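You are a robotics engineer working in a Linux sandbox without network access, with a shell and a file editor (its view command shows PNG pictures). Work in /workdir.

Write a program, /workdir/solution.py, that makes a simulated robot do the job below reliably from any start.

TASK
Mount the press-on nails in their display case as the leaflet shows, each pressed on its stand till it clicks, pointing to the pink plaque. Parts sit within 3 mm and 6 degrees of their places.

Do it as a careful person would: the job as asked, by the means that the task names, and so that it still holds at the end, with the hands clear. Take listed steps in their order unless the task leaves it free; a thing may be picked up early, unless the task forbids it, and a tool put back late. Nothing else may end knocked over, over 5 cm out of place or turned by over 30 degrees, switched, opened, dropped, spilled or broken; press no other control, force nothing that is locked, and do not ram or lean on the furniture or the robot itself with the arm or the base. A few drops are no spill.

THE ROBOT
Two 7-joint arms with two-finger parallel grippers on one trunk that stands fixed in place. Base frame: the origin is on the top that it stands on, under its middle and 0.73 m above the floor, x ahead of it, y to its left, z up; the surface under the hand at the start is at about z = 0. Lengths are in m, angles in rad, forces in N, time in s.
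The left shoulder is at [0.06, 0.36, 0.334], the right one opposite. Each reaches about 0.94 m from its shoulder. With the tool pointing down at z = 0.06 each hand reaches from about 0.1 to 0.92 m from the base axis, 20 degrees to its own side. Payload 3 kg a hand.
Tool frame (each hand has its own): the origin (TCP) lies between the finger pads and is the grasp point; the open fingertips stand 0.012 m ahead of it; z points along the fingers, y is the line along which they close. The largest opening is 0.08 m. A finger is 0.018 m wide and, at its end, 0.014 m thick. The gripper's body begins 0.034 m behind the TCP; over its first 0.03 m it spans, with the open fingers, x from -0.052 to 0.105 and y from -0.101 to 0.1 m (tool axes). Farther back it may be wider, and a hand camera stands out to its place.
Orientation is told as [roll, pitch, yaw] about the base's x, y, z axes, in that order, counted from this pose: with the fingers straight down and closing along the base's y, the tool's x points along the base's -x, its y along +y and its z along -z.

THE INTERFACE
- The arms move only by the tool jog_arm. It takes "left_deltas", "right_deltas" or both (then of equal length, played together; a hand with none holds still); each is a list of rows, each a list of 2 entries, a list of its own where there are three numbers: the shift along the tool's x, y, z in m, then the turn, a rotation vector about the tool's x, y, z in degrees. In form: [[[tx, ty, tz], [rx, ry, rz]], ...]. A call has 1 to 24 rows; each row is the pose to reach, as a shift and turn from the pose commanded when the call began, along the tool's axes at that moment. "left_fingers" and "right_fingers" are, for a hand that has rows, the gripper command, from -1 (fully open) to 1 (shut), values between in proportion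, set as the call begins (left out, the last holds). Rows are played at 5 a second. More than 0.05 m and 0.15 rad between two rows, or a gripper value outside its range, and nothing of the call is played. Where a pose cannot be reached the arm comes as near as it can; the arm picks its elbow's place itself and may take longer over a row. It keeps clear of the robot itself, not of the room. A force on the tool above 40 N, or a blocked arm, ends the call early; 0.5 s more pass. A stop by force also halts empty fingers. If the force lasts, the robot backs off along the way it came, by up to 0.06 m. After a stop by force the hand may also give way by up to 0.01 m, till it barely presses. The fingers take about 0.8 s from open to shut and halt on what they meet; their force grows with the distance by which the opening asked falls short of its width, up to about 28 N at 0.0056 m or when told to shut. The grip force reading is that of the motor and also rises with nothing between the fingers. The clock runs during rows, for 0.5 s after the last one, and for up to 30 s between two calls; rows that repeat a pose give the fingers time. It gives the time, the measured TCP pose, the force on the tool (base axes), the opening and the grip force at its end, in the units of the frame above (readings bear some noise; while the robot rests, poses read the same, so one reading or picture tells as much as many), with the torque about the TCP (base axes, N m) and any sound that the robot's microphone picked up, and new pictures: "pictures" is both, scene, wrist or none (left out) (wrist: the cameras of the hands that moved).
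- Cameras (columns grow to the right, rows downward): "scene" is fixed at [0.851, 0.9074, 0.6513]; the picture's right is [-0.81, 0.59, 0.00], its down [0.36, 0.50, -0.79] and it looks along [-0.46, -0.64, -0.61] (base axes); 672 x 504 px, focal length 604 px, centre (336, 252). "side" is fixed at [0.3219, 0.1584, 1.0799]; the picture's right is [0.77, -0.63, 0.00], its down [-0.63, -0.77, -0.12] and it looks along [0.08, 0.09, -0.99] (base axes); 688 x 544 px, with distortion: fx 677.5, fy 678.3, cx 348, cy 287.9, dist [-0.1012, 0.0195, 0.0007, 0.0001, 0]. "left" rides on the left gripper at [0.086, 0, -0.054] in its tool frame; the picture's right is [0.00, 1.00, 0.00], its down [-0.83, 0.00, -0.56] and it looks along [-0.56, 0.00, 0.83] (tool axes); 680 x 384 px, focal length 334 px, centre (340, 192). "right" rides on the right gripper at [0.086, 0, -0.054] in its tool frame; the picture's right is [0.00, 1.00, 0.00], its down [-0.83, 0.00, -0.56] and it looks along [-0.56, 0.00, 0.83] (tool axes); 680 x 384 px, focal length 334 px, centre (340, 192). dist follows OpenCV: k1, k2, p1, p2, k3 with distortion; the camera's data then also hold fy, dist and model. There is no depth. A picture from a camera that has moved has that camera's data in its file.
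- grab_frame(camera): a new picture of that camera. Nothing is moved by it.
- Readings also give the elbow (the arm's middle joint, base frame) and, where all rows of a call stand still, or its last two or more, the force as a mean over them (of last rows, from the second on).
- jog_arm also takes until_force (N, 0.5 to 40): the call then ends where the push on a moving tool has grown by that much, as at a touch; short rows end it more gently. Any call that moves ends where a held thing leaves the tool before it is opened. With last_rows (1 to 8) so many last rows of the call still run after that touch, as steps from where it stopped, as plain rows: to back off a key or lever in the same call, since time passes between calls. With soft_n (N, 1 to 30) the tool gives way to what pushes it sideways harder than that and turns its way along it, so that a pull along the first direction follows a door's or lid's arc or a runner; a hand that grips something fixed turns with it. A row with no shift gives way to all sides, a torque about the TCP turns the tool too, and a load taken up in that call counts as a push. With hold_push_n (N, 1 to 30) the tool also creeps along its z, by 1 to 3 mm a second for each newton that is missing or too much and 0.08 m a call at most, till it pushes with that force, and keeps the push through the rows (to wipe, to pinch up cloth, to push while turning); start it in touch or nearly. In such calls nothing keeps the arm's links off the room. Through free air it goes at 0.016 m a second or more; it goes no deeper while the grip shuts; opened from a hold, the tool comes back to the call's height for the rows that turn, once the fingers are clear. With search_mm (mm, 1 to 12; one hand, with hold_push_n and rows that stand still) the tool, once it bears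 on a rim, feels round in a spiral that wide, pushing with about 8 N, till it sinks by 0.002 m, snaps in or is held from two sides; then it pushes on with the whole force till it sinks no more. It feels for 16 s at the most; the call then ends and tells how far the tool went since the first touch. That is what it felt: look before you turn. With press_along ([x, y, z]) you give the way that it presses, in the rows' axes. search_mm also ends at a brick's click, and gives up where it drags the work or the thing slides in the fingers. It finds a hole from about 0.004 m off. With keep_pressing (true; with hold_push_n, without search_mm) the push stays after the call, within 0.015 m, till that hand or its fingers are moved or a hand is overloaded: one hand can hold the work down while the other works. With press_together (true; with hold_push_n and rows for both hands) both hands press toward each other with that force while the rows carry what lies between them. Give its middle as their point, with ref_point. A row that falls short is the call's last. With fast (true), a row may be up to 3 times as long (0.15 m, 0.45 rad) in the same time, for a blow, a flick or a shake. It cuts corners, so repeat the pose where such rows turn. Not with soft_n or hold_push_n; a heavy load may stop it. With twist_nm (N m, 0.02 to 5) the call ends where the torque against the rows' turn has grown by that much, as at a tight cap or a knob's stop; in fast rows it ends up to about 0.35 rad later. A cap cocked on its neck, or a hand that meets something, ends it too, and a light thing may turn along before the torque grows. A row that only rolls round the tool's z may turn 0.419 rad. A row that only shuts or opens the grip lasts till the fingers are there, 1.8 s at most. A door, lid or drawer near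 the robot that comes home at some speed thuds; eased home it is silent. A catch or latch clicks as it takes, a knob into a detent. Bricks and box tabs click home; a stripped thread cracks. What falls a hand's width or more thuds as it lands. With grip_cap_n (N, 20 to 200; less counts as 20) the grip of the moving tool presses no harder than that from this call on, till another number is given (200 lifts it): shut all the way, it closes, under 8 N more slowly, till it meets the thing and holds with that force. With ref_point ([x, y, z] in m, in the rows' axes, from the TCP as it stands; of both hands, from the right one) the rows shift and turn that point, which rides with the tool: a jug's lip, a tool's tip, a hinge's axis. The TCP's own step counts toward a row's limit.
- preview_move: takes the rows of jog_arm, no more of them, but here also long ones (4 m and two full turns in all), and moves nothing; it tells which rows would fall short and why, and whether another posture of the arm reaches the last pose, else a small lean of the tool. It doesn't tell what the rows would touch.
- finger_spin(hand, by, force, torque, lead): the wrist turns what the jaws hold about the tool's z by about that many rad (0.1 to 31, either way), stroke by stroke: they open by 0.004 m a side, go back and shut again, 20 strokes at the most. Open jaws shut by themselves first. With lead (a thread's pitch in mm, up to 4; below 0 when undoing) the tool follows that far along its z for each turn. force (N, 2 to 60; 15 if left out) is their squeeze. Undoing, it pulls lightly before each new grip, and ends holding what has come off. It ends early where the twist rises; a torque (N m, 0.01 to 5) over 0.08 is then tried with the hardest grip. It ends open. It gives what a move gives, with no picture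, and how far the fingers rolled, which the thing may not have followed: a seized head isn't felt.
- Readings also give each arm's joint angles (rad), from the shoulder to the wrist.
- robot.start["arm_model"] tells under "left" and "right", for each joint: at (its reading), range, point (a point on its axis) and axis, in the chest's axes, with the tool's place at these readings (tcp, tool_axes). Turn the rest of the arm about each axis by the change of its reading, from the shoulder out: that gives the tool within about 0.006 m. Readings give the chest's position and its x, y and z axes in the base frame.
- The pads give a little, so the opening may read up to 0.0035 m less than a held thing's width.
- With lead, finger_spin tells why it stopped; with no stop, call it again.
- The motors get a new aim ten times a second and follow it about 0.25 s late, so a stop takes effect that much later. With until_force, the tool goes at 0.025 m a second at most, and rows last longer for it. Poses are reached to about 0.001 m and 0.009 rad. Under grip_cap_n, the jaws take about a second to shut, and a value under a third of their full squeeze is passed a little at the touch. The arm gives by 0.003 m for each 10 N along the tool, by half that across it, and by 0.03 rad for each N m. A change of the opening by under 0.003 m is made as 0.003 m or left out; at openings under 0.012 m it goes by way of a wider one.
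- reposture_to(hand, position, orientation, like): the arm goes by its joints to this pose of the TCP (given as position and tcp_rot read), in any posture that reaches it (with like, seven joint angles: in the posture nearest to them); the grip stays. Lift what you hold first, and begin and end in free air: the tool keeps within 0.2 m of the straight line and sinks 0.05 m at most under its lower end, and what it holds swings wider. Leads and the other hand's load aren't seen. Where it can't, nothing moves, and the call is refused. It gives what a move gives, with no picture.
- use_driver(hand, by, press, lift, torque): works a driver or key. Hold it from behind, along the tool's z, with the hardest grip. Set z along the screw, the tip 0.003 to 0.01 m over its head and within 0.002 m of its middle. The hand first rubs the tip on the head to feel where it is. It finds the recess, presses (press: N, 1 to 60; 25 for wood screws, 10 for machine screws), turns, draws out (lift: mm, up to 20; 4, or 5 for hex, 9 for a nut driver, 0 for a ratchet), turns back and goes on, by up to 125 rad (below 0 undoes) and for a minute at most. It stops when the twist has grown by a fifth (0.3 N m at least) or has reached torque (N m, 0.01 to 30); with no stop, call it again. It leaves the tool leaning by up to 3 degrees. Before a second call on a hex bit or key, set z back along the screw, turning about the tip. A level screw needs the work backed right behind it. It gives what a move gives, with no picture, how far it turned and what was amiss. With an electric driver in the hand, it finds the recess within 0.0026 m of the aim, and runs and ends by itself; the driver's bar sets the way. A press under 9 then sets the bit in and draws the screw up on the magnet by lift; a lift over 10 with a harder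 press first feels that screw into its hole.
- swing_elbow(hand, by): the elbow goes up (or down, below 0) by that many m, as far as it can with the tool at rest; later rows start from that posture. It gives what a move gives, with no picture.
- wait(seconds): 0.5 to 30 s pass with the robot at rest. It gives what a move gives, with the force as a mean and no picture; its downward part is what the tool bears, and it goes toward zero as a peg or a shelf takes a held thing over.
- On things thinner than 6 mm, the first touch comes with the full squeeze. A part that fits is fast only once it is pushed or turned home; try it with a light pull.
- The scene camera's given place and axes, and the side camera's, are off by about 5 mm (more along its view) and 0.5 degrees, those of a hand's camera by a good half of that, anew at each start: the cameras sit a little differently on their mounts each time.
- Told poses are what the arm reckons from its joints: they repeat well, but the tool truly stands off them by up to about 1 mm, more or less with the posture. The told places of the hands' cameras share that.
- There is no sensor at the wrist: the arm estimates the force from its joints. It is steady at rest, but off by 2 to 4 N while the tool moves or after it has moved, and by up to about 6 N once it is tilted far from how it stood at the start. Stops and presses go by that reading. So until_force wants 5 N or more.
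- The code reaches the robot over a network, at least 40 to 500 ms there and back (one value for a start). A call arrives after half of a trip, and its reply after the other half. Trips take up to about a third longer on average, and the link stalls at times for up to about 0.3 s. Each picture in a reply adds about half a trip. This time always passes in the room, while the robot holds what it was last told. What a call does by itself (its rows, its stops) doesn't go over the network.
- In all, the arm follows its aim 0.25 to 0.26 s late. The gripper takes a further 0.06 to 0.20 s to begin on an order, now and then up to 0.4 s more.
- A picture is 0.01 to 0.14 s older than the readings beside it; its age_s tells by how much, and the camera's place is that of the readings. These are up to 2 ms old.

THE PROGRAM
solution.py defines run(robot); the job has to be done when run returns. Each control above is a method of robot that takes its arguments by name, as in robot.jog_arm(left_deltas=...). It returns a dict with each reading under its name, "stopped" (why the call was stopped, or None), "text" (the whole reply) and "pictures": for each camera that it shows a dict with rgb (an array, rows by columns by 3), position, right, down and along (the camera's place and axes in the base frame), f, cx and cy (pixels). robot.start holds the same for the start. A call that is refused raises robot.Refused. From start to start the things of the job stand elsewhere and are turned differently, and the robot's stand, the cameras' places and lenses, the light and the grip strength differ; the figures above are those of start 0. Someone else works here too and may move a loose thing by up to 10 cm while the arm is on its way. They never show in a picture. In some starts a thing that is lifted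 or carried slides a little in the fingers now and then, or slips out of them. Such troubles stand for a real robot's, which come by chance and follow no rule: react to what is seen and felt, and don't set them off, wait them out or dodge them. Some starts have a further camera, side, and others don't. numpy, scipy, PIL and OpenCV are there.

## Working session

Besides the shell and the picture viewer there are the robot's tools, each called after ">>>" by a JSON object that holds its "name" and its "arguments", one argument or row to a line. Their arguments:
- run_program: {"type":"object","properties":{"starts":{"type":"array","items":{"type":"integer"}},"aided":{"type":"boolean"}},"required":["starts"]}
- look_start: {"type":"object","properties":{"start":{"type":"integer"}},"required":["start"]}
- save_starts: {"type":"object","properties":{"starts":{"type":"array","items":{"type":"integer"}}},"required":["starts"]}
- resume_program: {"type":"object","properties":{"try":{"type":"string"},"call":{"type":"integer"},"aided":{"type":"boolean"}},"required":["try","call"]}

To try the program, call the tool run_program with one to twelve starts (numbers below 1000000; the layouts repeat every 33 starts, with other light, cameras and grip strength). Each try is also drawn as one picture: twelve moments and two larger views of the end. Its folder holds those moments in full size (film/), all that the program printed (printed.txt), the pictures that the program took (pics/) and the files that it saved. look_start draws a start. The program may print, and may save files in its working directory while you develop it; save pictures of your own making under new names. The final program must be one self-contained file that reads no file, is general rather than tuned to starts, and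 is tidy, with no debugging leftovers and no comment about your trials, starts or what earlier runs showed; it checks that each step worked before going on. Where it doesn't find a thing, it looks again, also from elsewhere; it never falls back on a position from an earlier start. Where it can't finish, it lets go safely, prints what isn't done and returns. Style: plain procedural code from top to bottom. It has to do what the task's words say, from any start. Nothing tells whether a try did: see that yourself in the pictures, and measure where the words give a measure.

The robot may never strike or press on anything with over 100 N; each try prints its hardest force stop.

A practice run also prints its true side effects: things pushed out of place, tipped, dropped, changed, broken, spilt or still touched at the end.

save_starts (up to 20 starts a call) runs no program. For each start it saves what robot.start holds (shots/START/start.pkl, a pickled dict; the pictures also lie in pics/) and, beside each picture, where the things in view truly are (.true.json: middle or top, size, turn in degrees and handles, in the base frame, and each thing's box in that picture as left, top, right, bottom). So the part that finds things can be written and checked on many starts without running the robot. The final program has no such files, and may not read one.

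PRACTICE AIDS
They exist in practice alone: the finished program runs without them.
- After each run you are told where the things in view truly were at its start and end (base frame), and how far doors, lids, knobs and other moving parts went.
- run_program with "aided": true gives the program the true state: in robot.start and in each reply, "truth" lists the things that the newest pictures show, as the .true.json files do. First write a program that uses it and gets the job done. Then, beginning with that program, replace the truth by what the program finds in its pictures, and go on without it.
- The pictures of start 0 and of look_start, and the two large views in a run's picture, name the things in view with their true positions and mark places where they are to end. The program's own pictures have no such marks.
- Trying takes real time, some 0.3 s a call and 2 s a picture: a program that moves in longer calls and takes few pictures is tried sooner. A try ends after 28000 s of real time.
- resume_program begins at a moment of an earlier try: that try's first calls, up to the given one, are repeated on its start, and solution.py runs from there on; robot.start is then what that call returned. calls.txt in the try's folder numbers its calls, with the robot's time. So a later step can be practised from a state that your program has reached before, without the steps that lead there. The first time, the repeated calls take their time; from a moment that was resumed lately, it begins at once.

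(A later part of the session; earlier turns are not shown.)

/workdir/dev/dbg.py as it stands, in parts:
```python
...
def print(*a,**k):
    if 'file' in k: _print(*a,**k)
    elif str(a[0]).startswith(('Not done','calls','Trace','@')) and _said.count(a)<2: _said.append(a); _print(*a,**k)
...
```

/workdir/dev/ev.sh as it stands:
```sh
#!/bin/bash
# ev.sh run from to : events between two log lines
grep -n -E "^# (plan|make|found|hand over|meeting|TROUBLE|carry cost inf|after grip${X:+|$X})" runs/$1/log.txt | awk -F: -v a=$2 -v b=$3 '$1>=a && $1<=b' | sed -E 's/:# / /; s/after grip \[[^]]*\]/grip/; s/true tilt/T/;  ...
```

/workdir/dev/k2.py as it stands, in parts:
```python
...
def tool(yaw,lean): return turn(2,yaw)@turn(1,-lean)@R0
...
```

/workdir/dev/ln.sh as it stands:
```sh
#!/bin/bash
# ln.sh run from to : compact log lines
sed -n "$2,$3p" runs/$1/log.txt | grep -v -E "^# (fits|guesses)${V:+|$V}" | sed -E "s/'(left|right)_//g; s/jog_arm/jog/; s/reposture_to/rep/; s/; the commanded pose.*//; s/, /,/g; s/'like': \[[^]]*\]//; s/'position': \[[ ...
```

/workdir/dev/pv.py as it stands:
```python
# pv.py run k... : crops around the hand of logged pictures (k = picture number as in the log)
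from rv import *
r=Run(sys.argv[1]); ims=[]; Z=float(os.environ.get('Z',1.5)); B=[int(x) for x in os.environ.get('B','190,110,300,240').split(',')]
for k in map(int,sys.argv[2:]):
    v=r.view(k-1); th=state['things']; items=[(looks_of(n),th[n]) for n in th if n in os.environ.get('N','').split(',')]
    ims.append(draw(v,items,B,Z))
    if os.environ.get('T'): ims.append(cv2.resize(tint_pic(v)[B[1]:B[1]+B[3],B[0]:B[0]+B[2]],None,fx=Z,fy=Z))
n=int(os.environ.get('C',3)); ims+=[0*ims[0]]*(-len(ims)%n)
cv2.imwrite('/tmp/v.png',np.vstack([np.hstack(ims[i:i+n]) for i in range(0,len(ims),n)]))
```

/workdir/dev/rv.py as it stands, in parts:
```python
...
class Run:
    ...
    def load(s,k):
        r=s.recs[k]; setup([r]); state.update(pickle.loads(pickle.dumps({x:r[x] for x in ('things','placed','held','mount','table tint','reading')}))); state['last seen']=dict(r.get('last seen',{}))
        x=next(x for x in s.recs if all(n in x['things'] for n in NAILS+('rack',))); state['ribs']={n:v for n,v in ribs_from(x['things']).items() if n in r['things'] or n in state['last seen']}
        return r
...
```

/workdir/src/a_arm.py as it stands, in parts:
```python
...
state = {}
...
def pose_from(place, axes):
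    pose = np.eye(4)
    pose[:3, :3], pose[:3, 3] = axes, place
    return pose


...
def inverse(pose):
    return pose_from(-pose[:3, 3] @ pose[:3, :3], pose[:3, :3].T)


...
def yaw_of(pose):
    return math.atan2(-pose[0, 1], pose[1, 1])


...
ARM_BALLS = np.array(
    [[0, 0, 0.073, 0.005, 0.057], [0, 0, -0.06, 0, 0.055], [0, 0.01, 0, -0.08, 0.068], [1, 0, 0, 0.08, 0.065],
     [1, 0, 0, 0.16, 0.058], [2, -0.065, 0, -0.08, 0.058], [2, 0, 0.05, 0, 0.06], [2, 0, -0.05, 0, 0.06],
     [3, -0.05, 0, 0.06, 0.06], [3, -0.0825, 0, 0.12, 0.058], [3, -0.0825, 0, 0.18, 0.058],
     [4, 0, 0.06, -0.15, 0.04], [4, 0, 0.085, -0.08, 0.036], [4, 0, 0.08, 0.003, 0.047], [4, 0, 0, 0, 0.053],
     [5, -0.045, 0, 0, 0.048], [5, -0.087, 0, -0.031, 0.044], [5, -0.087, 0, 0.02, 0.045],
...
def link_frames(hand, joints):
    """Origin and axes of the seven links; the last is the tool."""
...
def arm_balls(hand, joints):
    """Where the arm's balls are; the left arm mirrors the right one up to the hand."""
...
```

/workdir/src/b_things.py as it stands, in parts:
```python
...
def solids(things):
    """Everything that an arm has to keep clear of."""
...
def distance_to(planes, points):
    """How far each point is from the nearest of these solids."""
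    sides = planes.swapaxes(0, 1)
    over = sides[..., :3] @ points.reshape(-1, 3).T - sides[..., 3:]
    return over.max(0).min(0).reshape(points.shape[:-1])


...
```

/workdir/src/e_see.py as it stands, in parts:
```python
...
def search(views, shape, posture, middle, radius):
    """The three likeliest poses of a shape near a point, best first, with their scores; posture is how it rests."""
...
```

View /workdir/runs/050_start490/film.png

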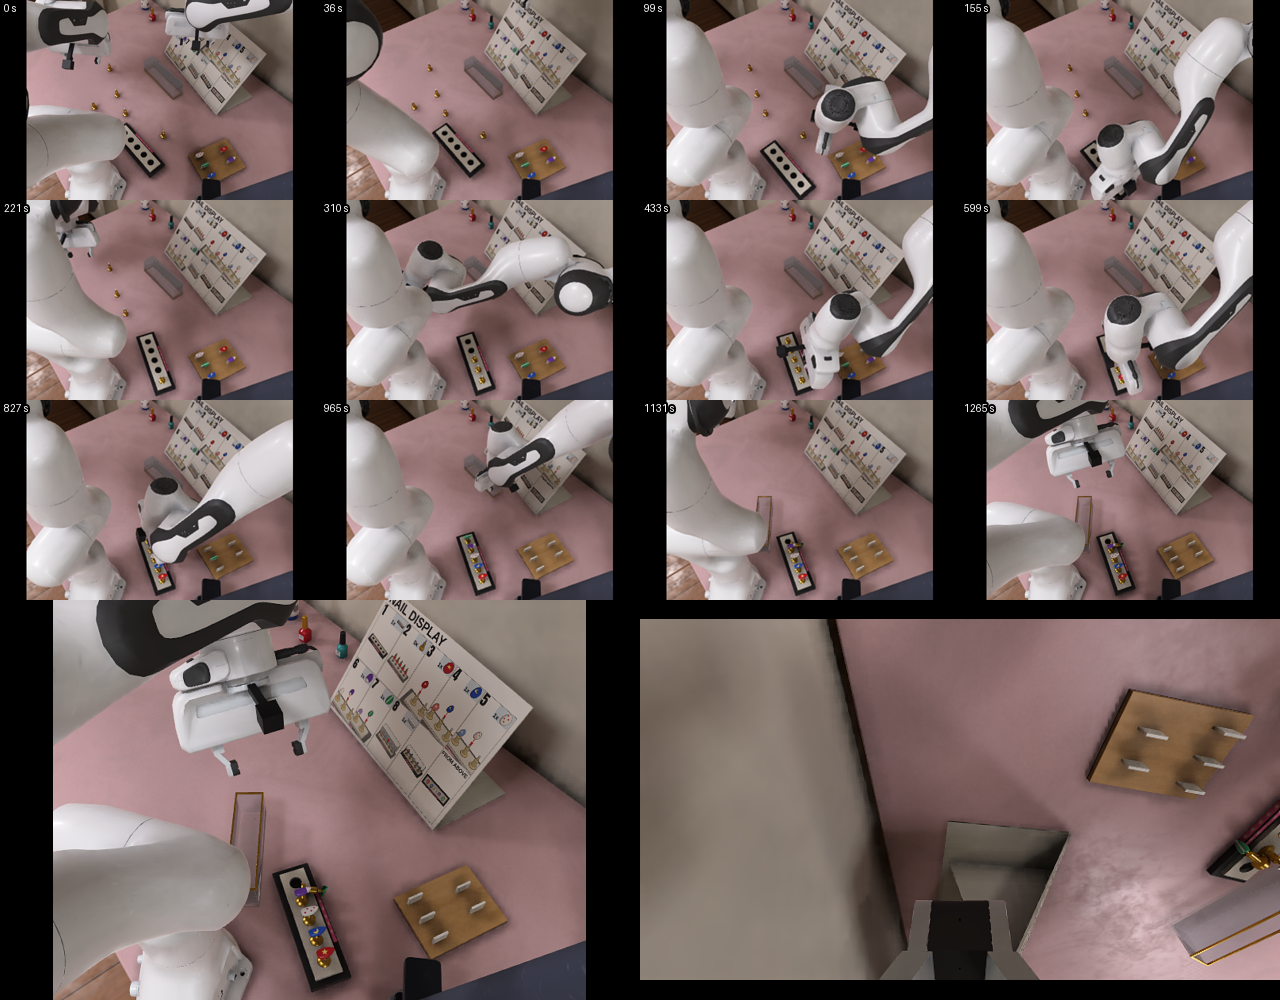

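```bash
cd /workdir && sed -n 893,914p runs/050_start490/log.txt | grep -v "^# fits" | cut -c1-420 | tail -12; cat src/a_arm.py | sed -n 100,203p
```

```text
# before grip [-0.1 -0.4 0.1 mm 0.1 0.0 -0.2 deg]
486 jog_arm r {'right_deltas': (2, [[0.0, 0.0, 0.0], [0.0, 0.0, 0.0]]), 'right_fingers': 1.0} -> 963.4 [0.4612, 0.1324, 0.0567] [0.002, 0.0, 0.768] F [0.3, 2.2, 2.8] w 0.054 [0.831, 0.667, 0.058, 1.869, -0.058, 0.607, 0.155] []
# after grip [-0.3 -0.4 0.1 mm 0.1 -0.1 -0.2 deg] 0.054 asked 0 holds
487 jog_arm r {'right_deltas': (5, [[-0.0, 0.0, -0.012], [0.0, 0.0, 0.0]])} -> 965.2 [0.4615, 0.1317, 0.0686] [0.002, 0.004, 0.768] F [-0.8, 1.9, -2.2] w 0.054 [0.827, 0.641, 0.059, 1.873, -0.056, 0.632, 0.154] []
488 jog_arm r {'right_deltas': (5, [[-0.0001, 0.0, -0.078], [0.0, 0.0, 0.0]])} -> 967.0 [0.4618, 0.1319, 0.1465] [0.002, 0.004, 0.768] F [-0.3, 0.6, -1.5] w 0.054 [0.815, 0.494, 0.075, 1.883, -0.047, 0.77, 0.147] []
489 jog_arm r {'right_deltas': (2, [[-0.0, 0.0, -0.0134], [0.0, 0.0, 0.0]])} -> 968.2 [0.4612, 0.1325, 0.1597] [0.002, 0.004, 0.768] F [0.0, 1.8, -3.4] w 0.054 [0.815, 0.471, 0.077, 1.88, -0.045, 0.796, 0.147] []
# carry cost 0.7
490 reposture_to r {'position': [0.231, 0.221, 0.161], 'like': [1.315, 0.393, -0.031, 2.003, 0.009, 0.746, -2.318]} -> 971.8 [0.2899, 0.2096, 0.1661] [-0.017, 0.019, 3.002] F [-1.3, 2.1, -0.5] w 0.0595 [1.204, 0.396, -0.016, 1.988, -0.014, 0.737, -1.803] ['stopped (right hand): the force on the tool passed its limit at 58 N (the readings are from after the stop); the commanded pose is now the measured one']
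# TROUBLE cover the right arm was stopped on its way: stopped (right hand): the force on the tool passed its limit at 58 N (the readings are from after the stop); the commanded pose is now the measured one
# carry cost 0.0
491 reposture_to r {'position': [0.414, 0.111, 0.146], 'like': [0.928, 0.378, -0.002, 2.074, 0.004, 0.69, -0.368]} -> 974.9 [0.4137, 0.1116, 0.1459] [0.005, -0.004, 1.29] F [-0.4, 3.6, 1.7] w 0.0 [0.932, 0.379, -0.005, 2.075, 0.01, 0.688, -0.372] []
# TROUBLE cover the cover slipped out of the fingers
     [3, -0.05, 0, 0.06, 0.06], [3, -0.0825, 0, 0.12, 0.058], [3, -0.0825, 0, 0.18, 0.058],
     [4, 0, 0.06, -0.15, 0.04], [4, 0, 0.085, -0.08, 0.036], [4, 0, 0.08, 0.003, 0.047], [4, 0, 0, 0, 0.053],
     [5, -0.045, 0, 0, 0.048], [5, -0.087, 0, -0.031, 0.044], [5, -0.087, 0, 0.02, 0.045],
     [6, 0, 0, -0.125, 0.046], [6, 0, 0.06, -0.125, 0.031], [6, -0.034, 0, -0.051, 0.02],
     [6, -0.034, 0, -0.075, 0.02], [6, 0.086, 0, -0.065, 0.024]]
    + [[6, 0, y, -0.072, 0.031] for y in np.linspace(-0.071, 0.071, 5)]
    + [[6, 0, y, -0.052, 0.018] for y in np.linspace(-0.083, 0.083, 7)])
# Balls that fill the arms' feet and the mast between them: place, radius, and how far off the robot keeps its arms.
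TRUNK_BALLS = np.array(
    [[x, 0.36 * side, *rest] for side in (1, -1) for x, *rest in
     ((0.06, 0.03, 0.075, 0.108), (0.06, 0.085, 0.068, 0.108), (0.06, 0.14, 0.06, 0.107), (0.06, 0.2, 0.06, 0.082),
      (-0.02, 0.04, 0.09, 0.11))]
    + [[0.02 - 0.2 * z, 0, z, 0.015, 0.022] for z in np.arange(0.1, 1.1, 0.035)])


def shoulder(hand):
    return np.array([0.06, 0.36 * SIDE[hand], 0.334])


def link_frames(hand, joints):
    """Origin and axes of the seven links; the last is the tool."""
    axes = [np.eye(3)]
    for i in range(7):
        angle = joints[..., i]
        axes.append(axes[-1] @ (turn(1, angle) if i % 2 else turn(2, -SIDE[hand] * angle)))
    root = shoulder(hand) + 0 * axes[1][..., 0]
    elbow = root + axes[3] @ UPPER_ARM
    wrist = elbow + axes[4] @ FOREARM
    return list(zip([root, root, elbow, elbow, wrist, wrist, wrist + axes[6] @ WRIST], axes[1:]))


def postures(hand, tool):
    """The joint angles that give this tool pose, for many angles of the last joint."""
    sign = -SIDE[hand]
    q7 = np.arange(LOW[6] + 0.03, HIGH[6], 0.05)
    sixth = tool[:3, :3] @ turn(2, -sign * q7)
    span = tool[:3, 3] - sixth @ WRIST - shoulder(hand)
    a, b = np.linalg.norm(UPPER_ARM), np.linalg.norm(FOREARM)
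    bend = math.atan2(UPPER_ARM[0], UPPER_ARM[2]) - math.atan2(FOREARM[0], FOREARM[2])
    with np.errstate(invalid="ignore"):
        q4 = bend + np.arccos(((span ** 2).sum(1) - a * a - b * b) / (2 * a * b))
        span4 = turn(1, -q4) @ UPPER_ARM + FOREARM
        span6 = np.einsum("nij,ni->nj", sixth, span)
        twist = np.arcsin(-span6[:, 1] / span4[:, 0])
    found = []
    for q5 in (twist, math.pi - twist):
        q6 = np.arctan2(span4[:, 0] * np.cos(q5), span4[:, 2]) - np.arctan2(span6[:, 0], span6[:, 2])
        third = sixth @ turn(1, -q6) @ turn(2, -q5) @ turn(1, -q4)
        for s in (1, -1):
            q1 = np.arctan2(s * third[:, 1, 2], s * third[:, 0, 2])
            q2 = s * np.arccos(np.clip(third[:, 2, 2], -1, 1))
            q3 = np.arctan2(s * third[:, 2, 1], -s * third[:, 2, 0])
            found.append(np.stack([sign * q1, q2, sign * q3, q4, sign * q5, q6, q7], 1))
    middle = (LOW + HIGH) / 2
    joints = middle + wrap(np.concatenate(found) - middle)
    return joints[((joints > LOW) & (joints < HIGH)).all(1)]


def lowered(hand, joints, depth):
    """The postures to which a jog straight down leads, as it turns the joints no more than it has to."""
    for _ in range(4):
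        frames = link_frames(hand, joints)
        axes = np.stack([own[..., 1] if i % 2 else -SIDE[hand] * own[..., 2] for i, (_, own) in enumerate(frames)], 1)
        levers = frames[6][0][:, None] - np.stack([frames[i][0] for i in (0, 0, 0, 3, 4, 5, 6)], 1)
        motion = np.concatenate([np.cross(axes, levers), axes], -1)
        joints = joints - (motion @ np.linalg.inv(motion.swapaxes(1, 2) @ motion + 1e-6 * np.eye(6)))[..., 2] * depth / 4
    return joints


def arm_balls(hand, joints):
    """Where the arm's balls are; the left arm mirrors the right one up to the hand."""
    centres = []
    for link, (origin, axes) in enumerate(link_frames(hand, joints)):
        own = ARM_BALLS[ARM_BALLS[:, 0] == link, 1:4] * (1, 1 if link == 6 else -SIDE[hand], 1)
        centres.append(origin[..., None, :] + own @ axes.swapaxes(-1, -2))
    return np.concatenate(centres, -2)


def gaps(centres, radii, others, other_radii):
    """For each posture, the smallest gap between two sets of balls."""
    squares = ((centres ** 2).sum(-1)[..., None] + (others ** 2).sum(-1)[..., None, :]
               - 2 * centres @ others.swapaxes(-1, -2))
    return (np.sqrt(np.abs(squares)) - radii[:, None] - other_radii).min((-1, -2))


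def own_gap(hand, joints, other_joints):
    """For each posture, how much nearer the robot would let the arm come to the rest of it."""
    centres, radii = arm_balls(hand, joints), ARM_BALLS[:, 4]
    others = np.vstack([TRUNK_BALLS[:, :3], arm_balls(OTHER[hand], other_joints)])
    return np.minimum(gaps(centres[:, 4:], radii[4:], others, np.r_[TRUNK_BALLS[:, 4], radii + 0.023]),
                      gaps(centres[:, 13:], radii[13:], centres[:, :5], radii[:5] + 0.024))


def joints_of(hand):
    return np.array(state["reading"][hand + "_joint angles"])


def tool_of(hand):
    roll, pitch, yaw = state["reading"][hand + "_tcp_rot"]
    return at(*state["reading"][hand + "_position"], yaw, pitch, roll) @ DOWNWARD


def width_of(hand):
    return state["reading"][hand + "_width"]
```

```bash
cd /workdir && grep -n "passed its limit" runs/050_start4{87,92}/log.txt | cut -c1-60; W=170 dev/ln.sh 050_start492 92 118; echo; W=170 dev/ln.sh 050_start487 184 190
```

```text
runs/050_start487/log.txt:345:177 jog_arm l {'left_deltas': 
runs/050_start492/log.txt:139:71 jog_arm l {'left_deltas': (
# after grip [0.0 0.0 0.0 -0.1 0.0 0.1] 0.0109 asked 0 holds
42 jog l {(5,[[-0.0,-0.0,-0.012])} [0.2269,-0.1544,0.0368] [-0.002,0.0,0.525] F [0.5,-0.5,-0.2] w 0.0109
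43 jog l {(5,[[-0.0,-0.0,-0.078])} [0.2269,-0.154,0.1153] [0.0,0.0,0.525] F [1.6,-1.0,-0.3] w 0.0109
# carry cost 0.4
44 rep l {} [0.2962,0.0765,0.129] [-0.003,0.0,-2.391] F [0.4,0.3,0.4] w 0.0109
45 picture 16 left
# in hand stand 3 0.40 0.39 moved [0.0 0.0 0.5 -0.0 0.0 -0.0] | err 0.2 -0.5 1.5 yaw 0 tilt 0 T 0
# confirm base 0.55 moved [0.2 -0.7 0.3 0.0 0.0 -0.4] | err 0.4 -0.2 6.8 yaw -1 tilt 0 T 0
46 jog l {(6,[[-0.0002,0.0002,0.0652]),uf: 12} [0.2967,0.0759,0.0637] [-0.004,0.001,-2.399] F [2.6,-0.2,-1.7] w 0.0109
47 picture 17 left
# in hand stand 3 0.26 0.26 moved [0.1 0.0 0.1 -0.1 -0.0 -0.0] | err 0.7 -0.1 0.8 yaw 0 tilt 0 T 0
# confirm base 0.59 moved [-0.0 -0.0 -0.1 0.0 0.1 0.1] | err 0.4 -0.2 6.7 yaw -1 tilt 0 T 0
48 jog l {(5,[[-0.0001,0.0,0.0141]),uf: 8} [0.2966,0.0762,0.0501] [-0.004,0.001,-2.399] F [0.9,2.1,0.8] w 0.0109
49 jog l {(5,[[-0.0004,-0.0002,0.0002])} [0.2957,0.0764,0.0492] [-0.005,0.001,-2.399] F [1.8,0.5,0.3] w 0.0109
50 jog l {(6,[[0.0001,0.0004,-0.0005])} [0.2959,0.0757,0.0499] [0.002,0.004,-2.405] F [1.5,-0.3,2.1] w 0.0109
51 jog l {(6,[[0.0003,-0.0001,0.0001])} [0.2958,0.0757,0.0498] [0.002,0.004,-2.405] F [-0.4,0.5,0.3] w 0.0109
52 jog l {(6,[[0.0004,-0.0,-0.0])} [0.2964,0.0763,0.0501] [-0.005,-0.002,-2.396] F [1.3,-0.5,0.9] w 0.0109
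53 jog l {(11,[[0.0,0.0001,0.0145]),uf: 5} [0.2962,0.0761,0.0452] [-0.005,-0.002,-2.396] F [-0.7,0.3,1.3] w 0.0109 ["F 
# lowered (0,0) [-0.1 0.0 5.9 -0.1 0.2 0.3]
54 jog l {(6,[[0.0013,0.0002,-0.0048])} [0.2974,0.0774,0.0502] [-0.005,-0.002,-2.396] F [1.2,-0.3,1.3] w 0.0109
55 jog l {(11,[[0.0,0.0001,0.0145]),uf: 5} [0.2972,0.0771,0.0459] [-0.005,-0.002,-2.396] F [0.0,0.6,0.5] w 0.0109 ["F 
# lowered (-1,0) [-1.5 0.1 6.6 -0.1 0.2 0.3]
56 jog l {(7,[[-0.0021,0.0002,-0.0041])} [0.2962,0.0755,0.0501] [-0.005,-0.002,-2.396] F [2.6,-0.9,0.3] w 0.0109
57 jog l {(11,[[0.0,0.0001,0.0145]),uf: 5} [0.2962,0.0753,0.0448] [-0.005,-0.002,-2.396] F [0.4,-0.1,0.8] w 0.0109 ["F 

# confirm stand 0 0.60 moved [-1.0 -2.0 -0.1 -0.0 -0.0 0.0] | err -0.2 -0.1 0.9 yaw 0 tilt 0 T 0
90 jog r {(5,[[0.0146,-0.002,0.0531]),uf: 12} [0.4048,0.4156,0.0596] [0.0,-0.25,1.051] F [2.1,-0.7,-3.1] w 0.0339
91 picture 27 right
# confirm stand 0 0.56 moved [0.0 -0.1 0.3 0.0 0.0 0.0] | err -0.1 -0.1 1.2 yaw 0 tilt 0 T 0
92 jog r {(8,[[0.0086,-0.0001,0.0336]),uf: 12} [0.4045,0.4138,0.045] [0.0,-0.25,1.053] F [0.1,-1.3,-0.5] w 0.0339 ['right hand out of reach,approached as far as the arm c
# TROUBLE stand in hole 3 the right hand fell short: out of reach
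```

```bash
cd /workdir && X="confirm cover" W=120 dev/ev.sh 050_start485 285 520 34; echo; X="placed|straighten" W=100 dev/ev.sh 050_start493 700 860 24
```

```text
285 grip 0.011 asked 0 holds
291 TROUBLE stand in hole 5 the stand 2 slipped out of the fingers
313 found stand 2 | err 0.3 0.1 -2.0 yaw 0 tilt 103 T 103
320 found stand 2 | err 1.4 1.5 -2.0 yaw 0 tilt 104 T 103
331 make way stand 2 inf -> 30.0 None
332 plan stand 2 left cost 4.2 lean -0.00
343 TROUBLE stand in hole 5 the left hand fell short: stopped in row 9 (left hand): the force on the tool changed by as 
352 found cover | err 0.2 1.7 0.1 yaw 0 tilt 0 T 0
363 plan stand 2 left cost 7.5 lean 0.60
375 TROUBLE stand in hole 5 the left hand fell short: stopped in row 10 (left hand): the force on the tool changed by as
384 found cover | err 0.5 1.8 0.2 yaw 1 tilt 0 T 0
395 make way stand 2 inf -> 30.0 None
396 plan shoves stand 2 left cost 4.9 lean -0.00
415 found rack | err 1.2 0.9 -5.5 yaw -179 tilt 0 T 0
422 found stand 2 | err 2.2 1.1 -2.0 yaw 0 tilt 104 T 103
433 make way stand 2 inf -> 2.9 cover
434 plan cover left cost 0.0 lean -0.00
439 confirm cover 0.00 moved [-0.2 -0.2 -0.0 0.0 0.0 0.0] | err -39.5 -42.0 0.2 yaw -179 tilt 0 T 0
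440 TROUBLE stand in hole 5 the cover isn't where it was
447 found cover | err 0.5 0.4 0.4 yaw -180 tilt 0 T 0
458 plan stand 2 left cost 1.9 lean -0.42
471 grip 0.0107 asked 0 holds
489 found stand 2 | err 0.3 -0.2 1.0 yaw 0 tilt 0 T 0
500 plan stand 2 right cost 0.9 lean -0.00
515 grip 0.0113 asked 0 holds
518 TROUBLE stand in hole 5 the stand 2 slipped out of the fingers

712 placed white 0.31 [1.2 -0.4 0.0 0.0 0.0 6.2] | err 0.2 1.0 -1.8 yaw -8 tilt 1 T 0
721 placed white 0.43 [1.8 -1.9 0.0 -0.0 0.0 8.1] | err 1.1 0.7 -1.6 yaw -8 tilt 1 T 0
722 TROUBLE white nail the white isn't in its place
729 placed red 0.84 [0.2 -0.2 0.1 0.0 -0.0 0.4] | err 0.1 -0.7 -0.6 yaw 1 tilt 1 T 0
730 placed blue 0.84 [-0.4 -0.1 0.0 0.0 -0.0 -2.9] | err 0.3 -0.4 -0.5 yaw 3 tilt 1 T 0
737 placed blue 0.70 [-0.1 0.1 0.1 0.0 -0.0 -2.0] | err 0.0 0.3 -0.9 yaw 3 tilt 1 T 0
738 placed stand 0 0.36 [0.4 0.4 -0.0 -0.0 0.0 0.0] | err 0.8 0.1 0.2 yaw 0 tilt 1 T 0
739 placed stand 2 0.74 [0.1 0.8 0.0 -0.0 0.1 0.0] | err -0.0 0.3 0.3 yaw 0 tilt 0 T 0
740 placed stand 1 0.68 [-0.0 0.5 0.0 -0.0 0.0 -0.0] | err 0.2 -0.4 0.4 yaw 0 tilt 0 T 0
741 straighten white 1.8
742 plan white left cost 1.8 lean -0.00
760 grip 0.0145 asked 0.0091 holds
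773 placed red 0.77 [0.3 0.4 0.0 -0.0 -0.0 -1.2] | err -0.7 -0.4 -0.4 yaw 1 tilt 1 T 0
774 placed blue 0.80 [-0.5 -0.0 0.1 0.0 -0.0 -3.4] | err -0.5 -0.1 -0.3 yaw 3 tilt 1 T 0
781 placed blue 0.75 [-0.2 -0.3 -0.0 0.0 0.0 -2.9] | err 0.1 0.3 -1.1 yaw 3 tilt 1 T 0
782 TROUBLE white nail the blue isn't in its place
789 placed red 0.85 [0.1 -0.2 0.0 0.0 -0.0 0.3] | err 0.1 -0.7 -0.8 yaw 1 tilt 1 T 0
790 placed stand 3 0.39 [0.5 -0.3 -0.0 -0.0 0.0 -0.0] | err -0.1 -0.8 0.3 yaw 0 tilt 1 T 0
791 placed white 0.38 [1.1 -0.7 0.0 -0.0 0.0 6.4] | err 0.5 -0.1 -1.6 yaw -10 tilt 1 T 0
797 placed white 0.57 [1.8 -1.9 0.0 -0.0 -0.0 9.4] | err 1.3 0.5 -1.4 yaw -10 tilt 1 T 0
798 TROUBLE blue nail the white isn't in its place
805 placed red 0.82 [0.2 0.0 0.1 0.0 -0.0 -0.7] | err 0.0 -0.9 -0.1 yaw 1 tilt 0 T 0
806 placed stand 3 0.38 [0.2 -0.5 -0.0 0.0 0.0 -0.0] | err -0.2 -1.1 1.0 yaw 0 tilt 0 T 0
807 placed stand 0 0.35 [-0.3 0.4 -0.0 -0.0 0.0 0.0] | err 1.0 -0.8 1.1 yaw 0 tilt 0 T 0
```

```bash
cd /workdir && sed -n '110,185p' runs/050_start492/log.txt | grep -E "^# (lowered|confirm|in hand|TROUBLE|placed)" | cut -c3-130; W=220 dev/ln.sh 050_start492 137 140; W=220 dev/ln.sh 050_start487 342 347; W=200 dev/ln.sh 050_start485 338 343;  W=200 dev/ln.sh 050_start485 372 375; grep -n picture runs/050_start485/log.txt | awk -F: '$1>330&&$1<425' | tr '\n' ' '
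```

```text
lowered (0, 0) [-0.1 0.0 5.9 mm -0.1 0.2 0.3 deg]
lowered (-1, 0) [-1.5 0.1 6.6 mm -0.1 0.2 0.3 deg]
lowered (1, 0) [0.5 -0.6 5.5 mm -0.1 0.2 0.3 deg]
lowered (0, -1) [-0.4 1.2 6.1 mm -0.5 -0.2 0.3 deg]
lowered (0, 1) [-0.9 -1.6 6.2 mm -0.3 0.2 0.3 deg]
lowered (-1, -1) [-1.2 1.6 6.5 mm -0.3 0.2 0.3 deg]
lowered (-1, 1) [-1.0 -1.3 6.3 mm -0.3 0.2 0.3 deg]
lowered (1, -1) [0.4 0.9 5.3 mm -0.1 0.2 -0.2 deg]
lowered (1, 1) [0.7 -0.7 5.1 mm 0.1 -0.1 0.3 deg]
lowered (-2, 0) [-2.5 0.1 6.1 mm -0.3 0.2 0.3 deg]
lowered (2, 0) [1.5 -0.7 5.6 mm -0.1 0.2 0.2 deg]
TROUBLE stand in hole 1 the stand 3 doesn't go in
in hand stand 3 agreement 0.43 0.43 moved [0.0 -0.0 0.3 mm -0.0 0.0 -0.0 deg] | err 0.0 -0.2 0.6 yaw 0 tilt 0 true tilt 1
confirm base agreement 0.64 moved [0.2 -0.8 -0.1 mm -0.0 -0.0 0.1 deg] | err -0.3 -0.5 6.6 yaw -0 tilt 0 true tilt 0
in hand stand 3 agreement 0.40 0.40 moved [0.0 0.0 0.5 mm -0.0 -0.0 0.0 deg] | err 0.5 -0.3 0.8 yaw 0 tilt 0 true tilt 1
confirm base agreement 0.56 moved [0.1 0.4 -0.5 mm -0.0 -0.0 0.1 deg] | err 0.1 -0.5 6.2 yaw -0 tilt 0 true tilt 0
lowered (0, 0) [0.6 -0.3 0.6 mm -0.1 -0.5 -0.0 deg]
confirm base agreement 0.61 moved [-0.1 -0.4 0.1 mm -0.0 0.0 -0.0 deg] | err -0.3 -0.5 6.3 yaw -0 tilt 0 true tilt 0
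placed stand 3 agreement 0.58 [-1.1 -0.0 0.0 mm -0.0 0.0 0.0 deg] | err 0.2 -1.3 1.0 yaw 0 tilt 0 true tilt 0
confirm stand 2 agreement 0.69 moved [-1.6 0.5 -0.0 mm 0.0 0.0 -0.0 deg] | err 0.3 0.1 1.0 yaw 0 tilt 0 true tilt 0
confirm stand 2 agreement 0.53 moved [0.1 -0.1 -0.0 mm 0.0 -0.0 0.0 deg] | err 0.2 0.0 1.0 yaw 0 tilt 0 true tilt 0
# lowered (1,1) [0.7 -0.7 5.1 0.1 -0.1 0.3]
70 jog l {(7,[[0.0032,-0.0005,-0.0056])} [0.2984,0.0772,0.0505] [-0.007,-0.002,-2.396] F [2.0,-0.7,0.2] w 0.0109
71 jog l {(11,[[0.0,0.0001,0.0145]),uf: 5} [0.298,0.0778,0.0454] [-0.007,-0.002,-2.396] F [-0.2,0.2,1.3] w 0.0111 ['F passed its limit at 45 N (the readings are from after the stop)
# lowered (-2,0) [-2.5 0.1 6.1 -0.3 0.2 0.3]
# confirm base 0.59 moved [0.0 -0.1 0.2 0.0 0.0 -0.1] | err 0.0 0.1 6.4 yaw -0 tilt 0 T 0
176 jog l {(5,[[-0.0099,0.0,0.0103]),uf: 8} [0.2737,0.3884,0.05] [0.0,0.745,0.517] F [0.1,1.0,1.6] w 0.011
177 jog l {(11,[[-0.0099,0.0,0.0106]),uf: 5} [0.2739,0.3884,0.0402] [0.0,0.745,0.517] F [1.0,1.1,0.9] w 0.011 ['F passed its limit at 40 N (the readings are from after the stop)
# lowered (0,0) [-0.2 0.0 0.3 0.2 0.2 0.0]
178 jog l {(2,[[0.0,0.0,0.0]),fingers': 0.525} [0.2738,0.3884,0.0401] [0.0,0.745,0.517] F [0.5,1.2,1.6] w 0.0188
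179 jog l {(5,[[-0.0007,0.0,0.0556]),uf: 12} [0.4066,0.0574,0.0488] [-0.009,0.026,0.929] F [0.4,-1.6,0.8] w 0.04
180 picture 51 left
# confirm stand 2 0.56 moved [-1.3 0.2 -0.9 -0.5 -0.9 -0.0] | err 1.3 1.4 -0.9 yaw 0 tilt 104 T 103
181 jog l {(9,[[-0.0002,0.0004,0.0332]),uf: 12} [0.4066,0.0562,0.0223] [0.0,0.014,0.937] F [2.0,-3.8,0.2] w 0.04 ["F 
# TROUBLE stand in hole 5 the left hand fell short: F 
# confirm stand 2 0.56 moved [0.2 -0.4 0.1 -0.3 1.6 0.0] | err 1.1 1.2 -2.1 yaw 0 tilt 107 T 103
198 jog l {(10,[[-0.0209,-0.0004,0.0292]),uf: 12} [0.4041,0.063,0.0248] [0.011,0.642,1.49] F [-0.1,-0.8,1.3] w 0.0235 ["F 
# TROUBLE stand in hole 5 the left hand fell short: F 
335:178 picture 50 left 339:180 picture 51 left 347:185 picture 52 left 349:187 picture 53 left 354:189 picture 54 left 356:191 picture 55 left 367:195 picture 56 left 371:197 picture 57 left 379:202 picture 58 left 381:204 picture 59 left 386:206 picture 60 left 388:208 picture 61 left 399:211 picture 62 left 410:220 picture 63 left 412:222 picture 64 left 417:224 picture 65 left 419:226 picture 66 left 424:228 picture 67 left 
```

```bash
cd /workdir/dev && N=cover,leaflet C=3 Z=0.7 B=0,0,680,384 python3 pv.py 050_start485 50 51 54; cat > /tmp/t.py <<'EOF'
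import sys; sys.path.insert(0,'/workdir/dev')
from rv import *
r=Run('050_start485')
for k,n in ((51,181),(57,198)):
    r.load(k-1); l=next(l for l in r.log if l.startswith('%d jog'%n)); q=np.array(eval(re.search(r' w \S+ (\[[^]]*\])',l)[1]))
    c=arm_balls('left',q); tool=pose_from(*link_frames('left',q)[6])
    for name in ('cover','leaflet','rack','base'):
        pl=solids({name:state['things'][name]}); d=distance_to(pl,c)-ARM_BALLS[:,4]; i=d[8:].argmin()+8
        print(n,name,'%.3f'%d[i],ARM_BALLS[i], state['things'][name][:3,3],'%.0f'%math.degrees(yaw_of(state['things'][name])))
    print(inverse(state['things']['rack'])@tool[:,3]*1000)
EOF
python3 /tmp/t.py; sed -n 115,160p ../src/b_things.py; sed -n 1,42p ../src/c_plan.py
```

```text
181 cover -0.064 [ 6.    0.   -0.07 -0.07  0.03] [0.6  0.24 0.  ] 66
181 leaflet 0.047 [ 6.    0.   -0.08 -0.05  0.02] [0.7  0.05 0.  ] -136
181 rack -0.064 [ 6.    0.   -0.07 -0.07  0.03] [0.3  0.02 0.  ] 74
181 base -0.064 [ 6.    0.   -0.07 -0.07  0.03] [0.33 0.36 0.  ] -45
[  60.16  -91.63   22.25 1000.  ]
198 cover -0.060 [ 6.   -0.03  0.   -0.05  0.02] [0.6  0.24 0.  ] 66
198 leaflet 0.082 [ 6.    0.   -0.08 -0.05  0.02] [0.7  0.05 0.  ] -136
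198 rack -0.060 [ 6.   -0.03  0.   -0.05  0.02] [0.3  0.02 0.  ] 74
198 base -0.060 [ 6.   -0.03  0.   -0.05  0.02] [ 0.33  0.36 -0.  ] -45
[  66.6   -87.78   24.63 1000.  ]
    return [rib for nail, rib in state["ribs"].items() if not is_on_rib({**state["last seen"], **state["things"]}[nail])]


def solids(things):
    """Everything that an arm has to keep clear of."""
    wall = pose_from(room_point(0.3, WALL), np.c_[state["along"], state["inward"], (0, 0, 1)])
    blocks = [box(3, 1, 0, 2, 0.5), box(3, 0.22, 0, 0.13)]
    if "leaflet" not in things:
        blocks += [box(0.8, 0.55, 0, 0.27) + (0.15, 0, 0), box(3, 3, 0, 0.085)]
    shelf = np.array([[*-state["inward"], 0.13 - WALL]] * 3 + [[0, 0, -1, -0.71]] * 3)
    found = [shelf, bounds(MAST_FOOT), bounds(MAST_PLATE)] + [bounds(placed(wall, block), yaw_of(wall)) for block in blocks]
    for name, pose in things.items():
        points, yaw = points_of(name), yaw_of(pose)
        if name in STANDS and is_upright(pose):
            points, yaw = points[np.linalg.norm(points[:, :2], axis=1) < 0.007], yaw_of(things.get("base", pose))
        if name == "base":
            found.append(bounds(placed(pose, points[points[:, 2] > PLINTH]), yaw))
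            points = points[points[:, 2] <= PLINTH]
        if name == "rack":
            found += [bounds(placed(pose @ rib, RIB), yaw) for rib in state["ribs"].values()]
        found.append(bounds(placed(pose, points), yaw, 0.52 if name == "leaflet" else 0.0))
    return np.array(found)


def without(things, *names):
    return {name: pose for name, pose in things.items() if name not in names}


def distance_to(planes, points):
    """How far each point is from the nearest of these solids."""
    sides = planes.swapaxes(0, 1)
    over = sides[..., :3] @ points.reshape(-1, 3).T - sides[..., 3:]
    return over.max(0).min(0).reshape(points.shape[:-1])


def floor_under(point, planes):
    """The height of what lies below a point."""
    heights = np.arange(0, point[2], 0.0005)
    return heights[distance_to(planes, np.outer(heights, (0, 0, 1)) + point * (1, 1, 0)) <= 0].max(initial=0)


def place_of(name):
    """Where a nail or the cover belongs, in the base's axes."""
    return at(z=PLINTH) if name == "cover" else seat(NAILS.index(name)) @ at(0, -0.0018, ON_STAND - PLINTH)


# ---------------------------------------------------------------- choosing postures

HOVER = at(z=0.09)
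HAND_BALLS = ARM_BALLS[ARM_BALLS[:, 0] == 6, 1:]


def finger_balls(opening):
    return np.array([[0, side * (opening / 2 + out), z, radius] for side in (1, -1)
                     for out, z, radius in ((0.007, 0.004, 0.008), (0.007, -0.005, 0.008), (0.013, -0.018, 0.012))])


def ball_gap(tools, balls, planes):
    """How far some balls that ride with the tool stay from these solids, over all the poses."""
    return min((distance_to(planes, placed(tool, balls[:, :3])) - balls[:, 3]).min() for tool in tools)


def room_gap(hand, joints, planes):
    """For each posture, how far the arm stays from the room."""
    centres = arm_balls(hand, joints)[:, 3:]
    return (np.minimum(distance_to(planes, centres), centres[..., 2]) - ARM_BALLS[3:, 4]).min(1)


def rest_posture(hand):
    """Folded out of the other arm's way."""
    if hand == state["near"]:
        return np.array([-1.3, -0.1, 0, 2.3, 0, 0.95, -0.8])
    return np.array([0.15, -0.95, 0, 2.85, 0, 1.25, -0.6])


def awkwardness(hand, joints, planes, least_slack):
    """For each posture, how awkward it is; endless if it can't be used."""
    slack = np.minimum(joints - LOW, HIGH - joints).min(1)
    own, room = own_gap(hand, joints, rest_posture(OTHER[hand])), room_gap(hand, joints, planes)
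    cost = (4 * np.maximum(0.25 - slack, 0) + 40 * np.maximum(0.035 - own, 0) + 600 * np.maximum(0.01 - own, 0)
            + 60 * np.maximum(0.015 - room, 0) + 0.5 * np.maximum(np.abs(joints[:, 4]) - 0.8, 0)
            + 0.3 * np.abs(joints[:, 2]) + 3 * np.maximum(0.8 - joints[:, 3], 0)
            + 4 * (np.abs(joints[:, 4]) > 2) * (joints[:, 3] > 2.75))
    return np.where((slack > least_slack) & (own > -0.004) & (room > 0.003) & (joints[:, 3] > 0.62), cost, np.inf)
```

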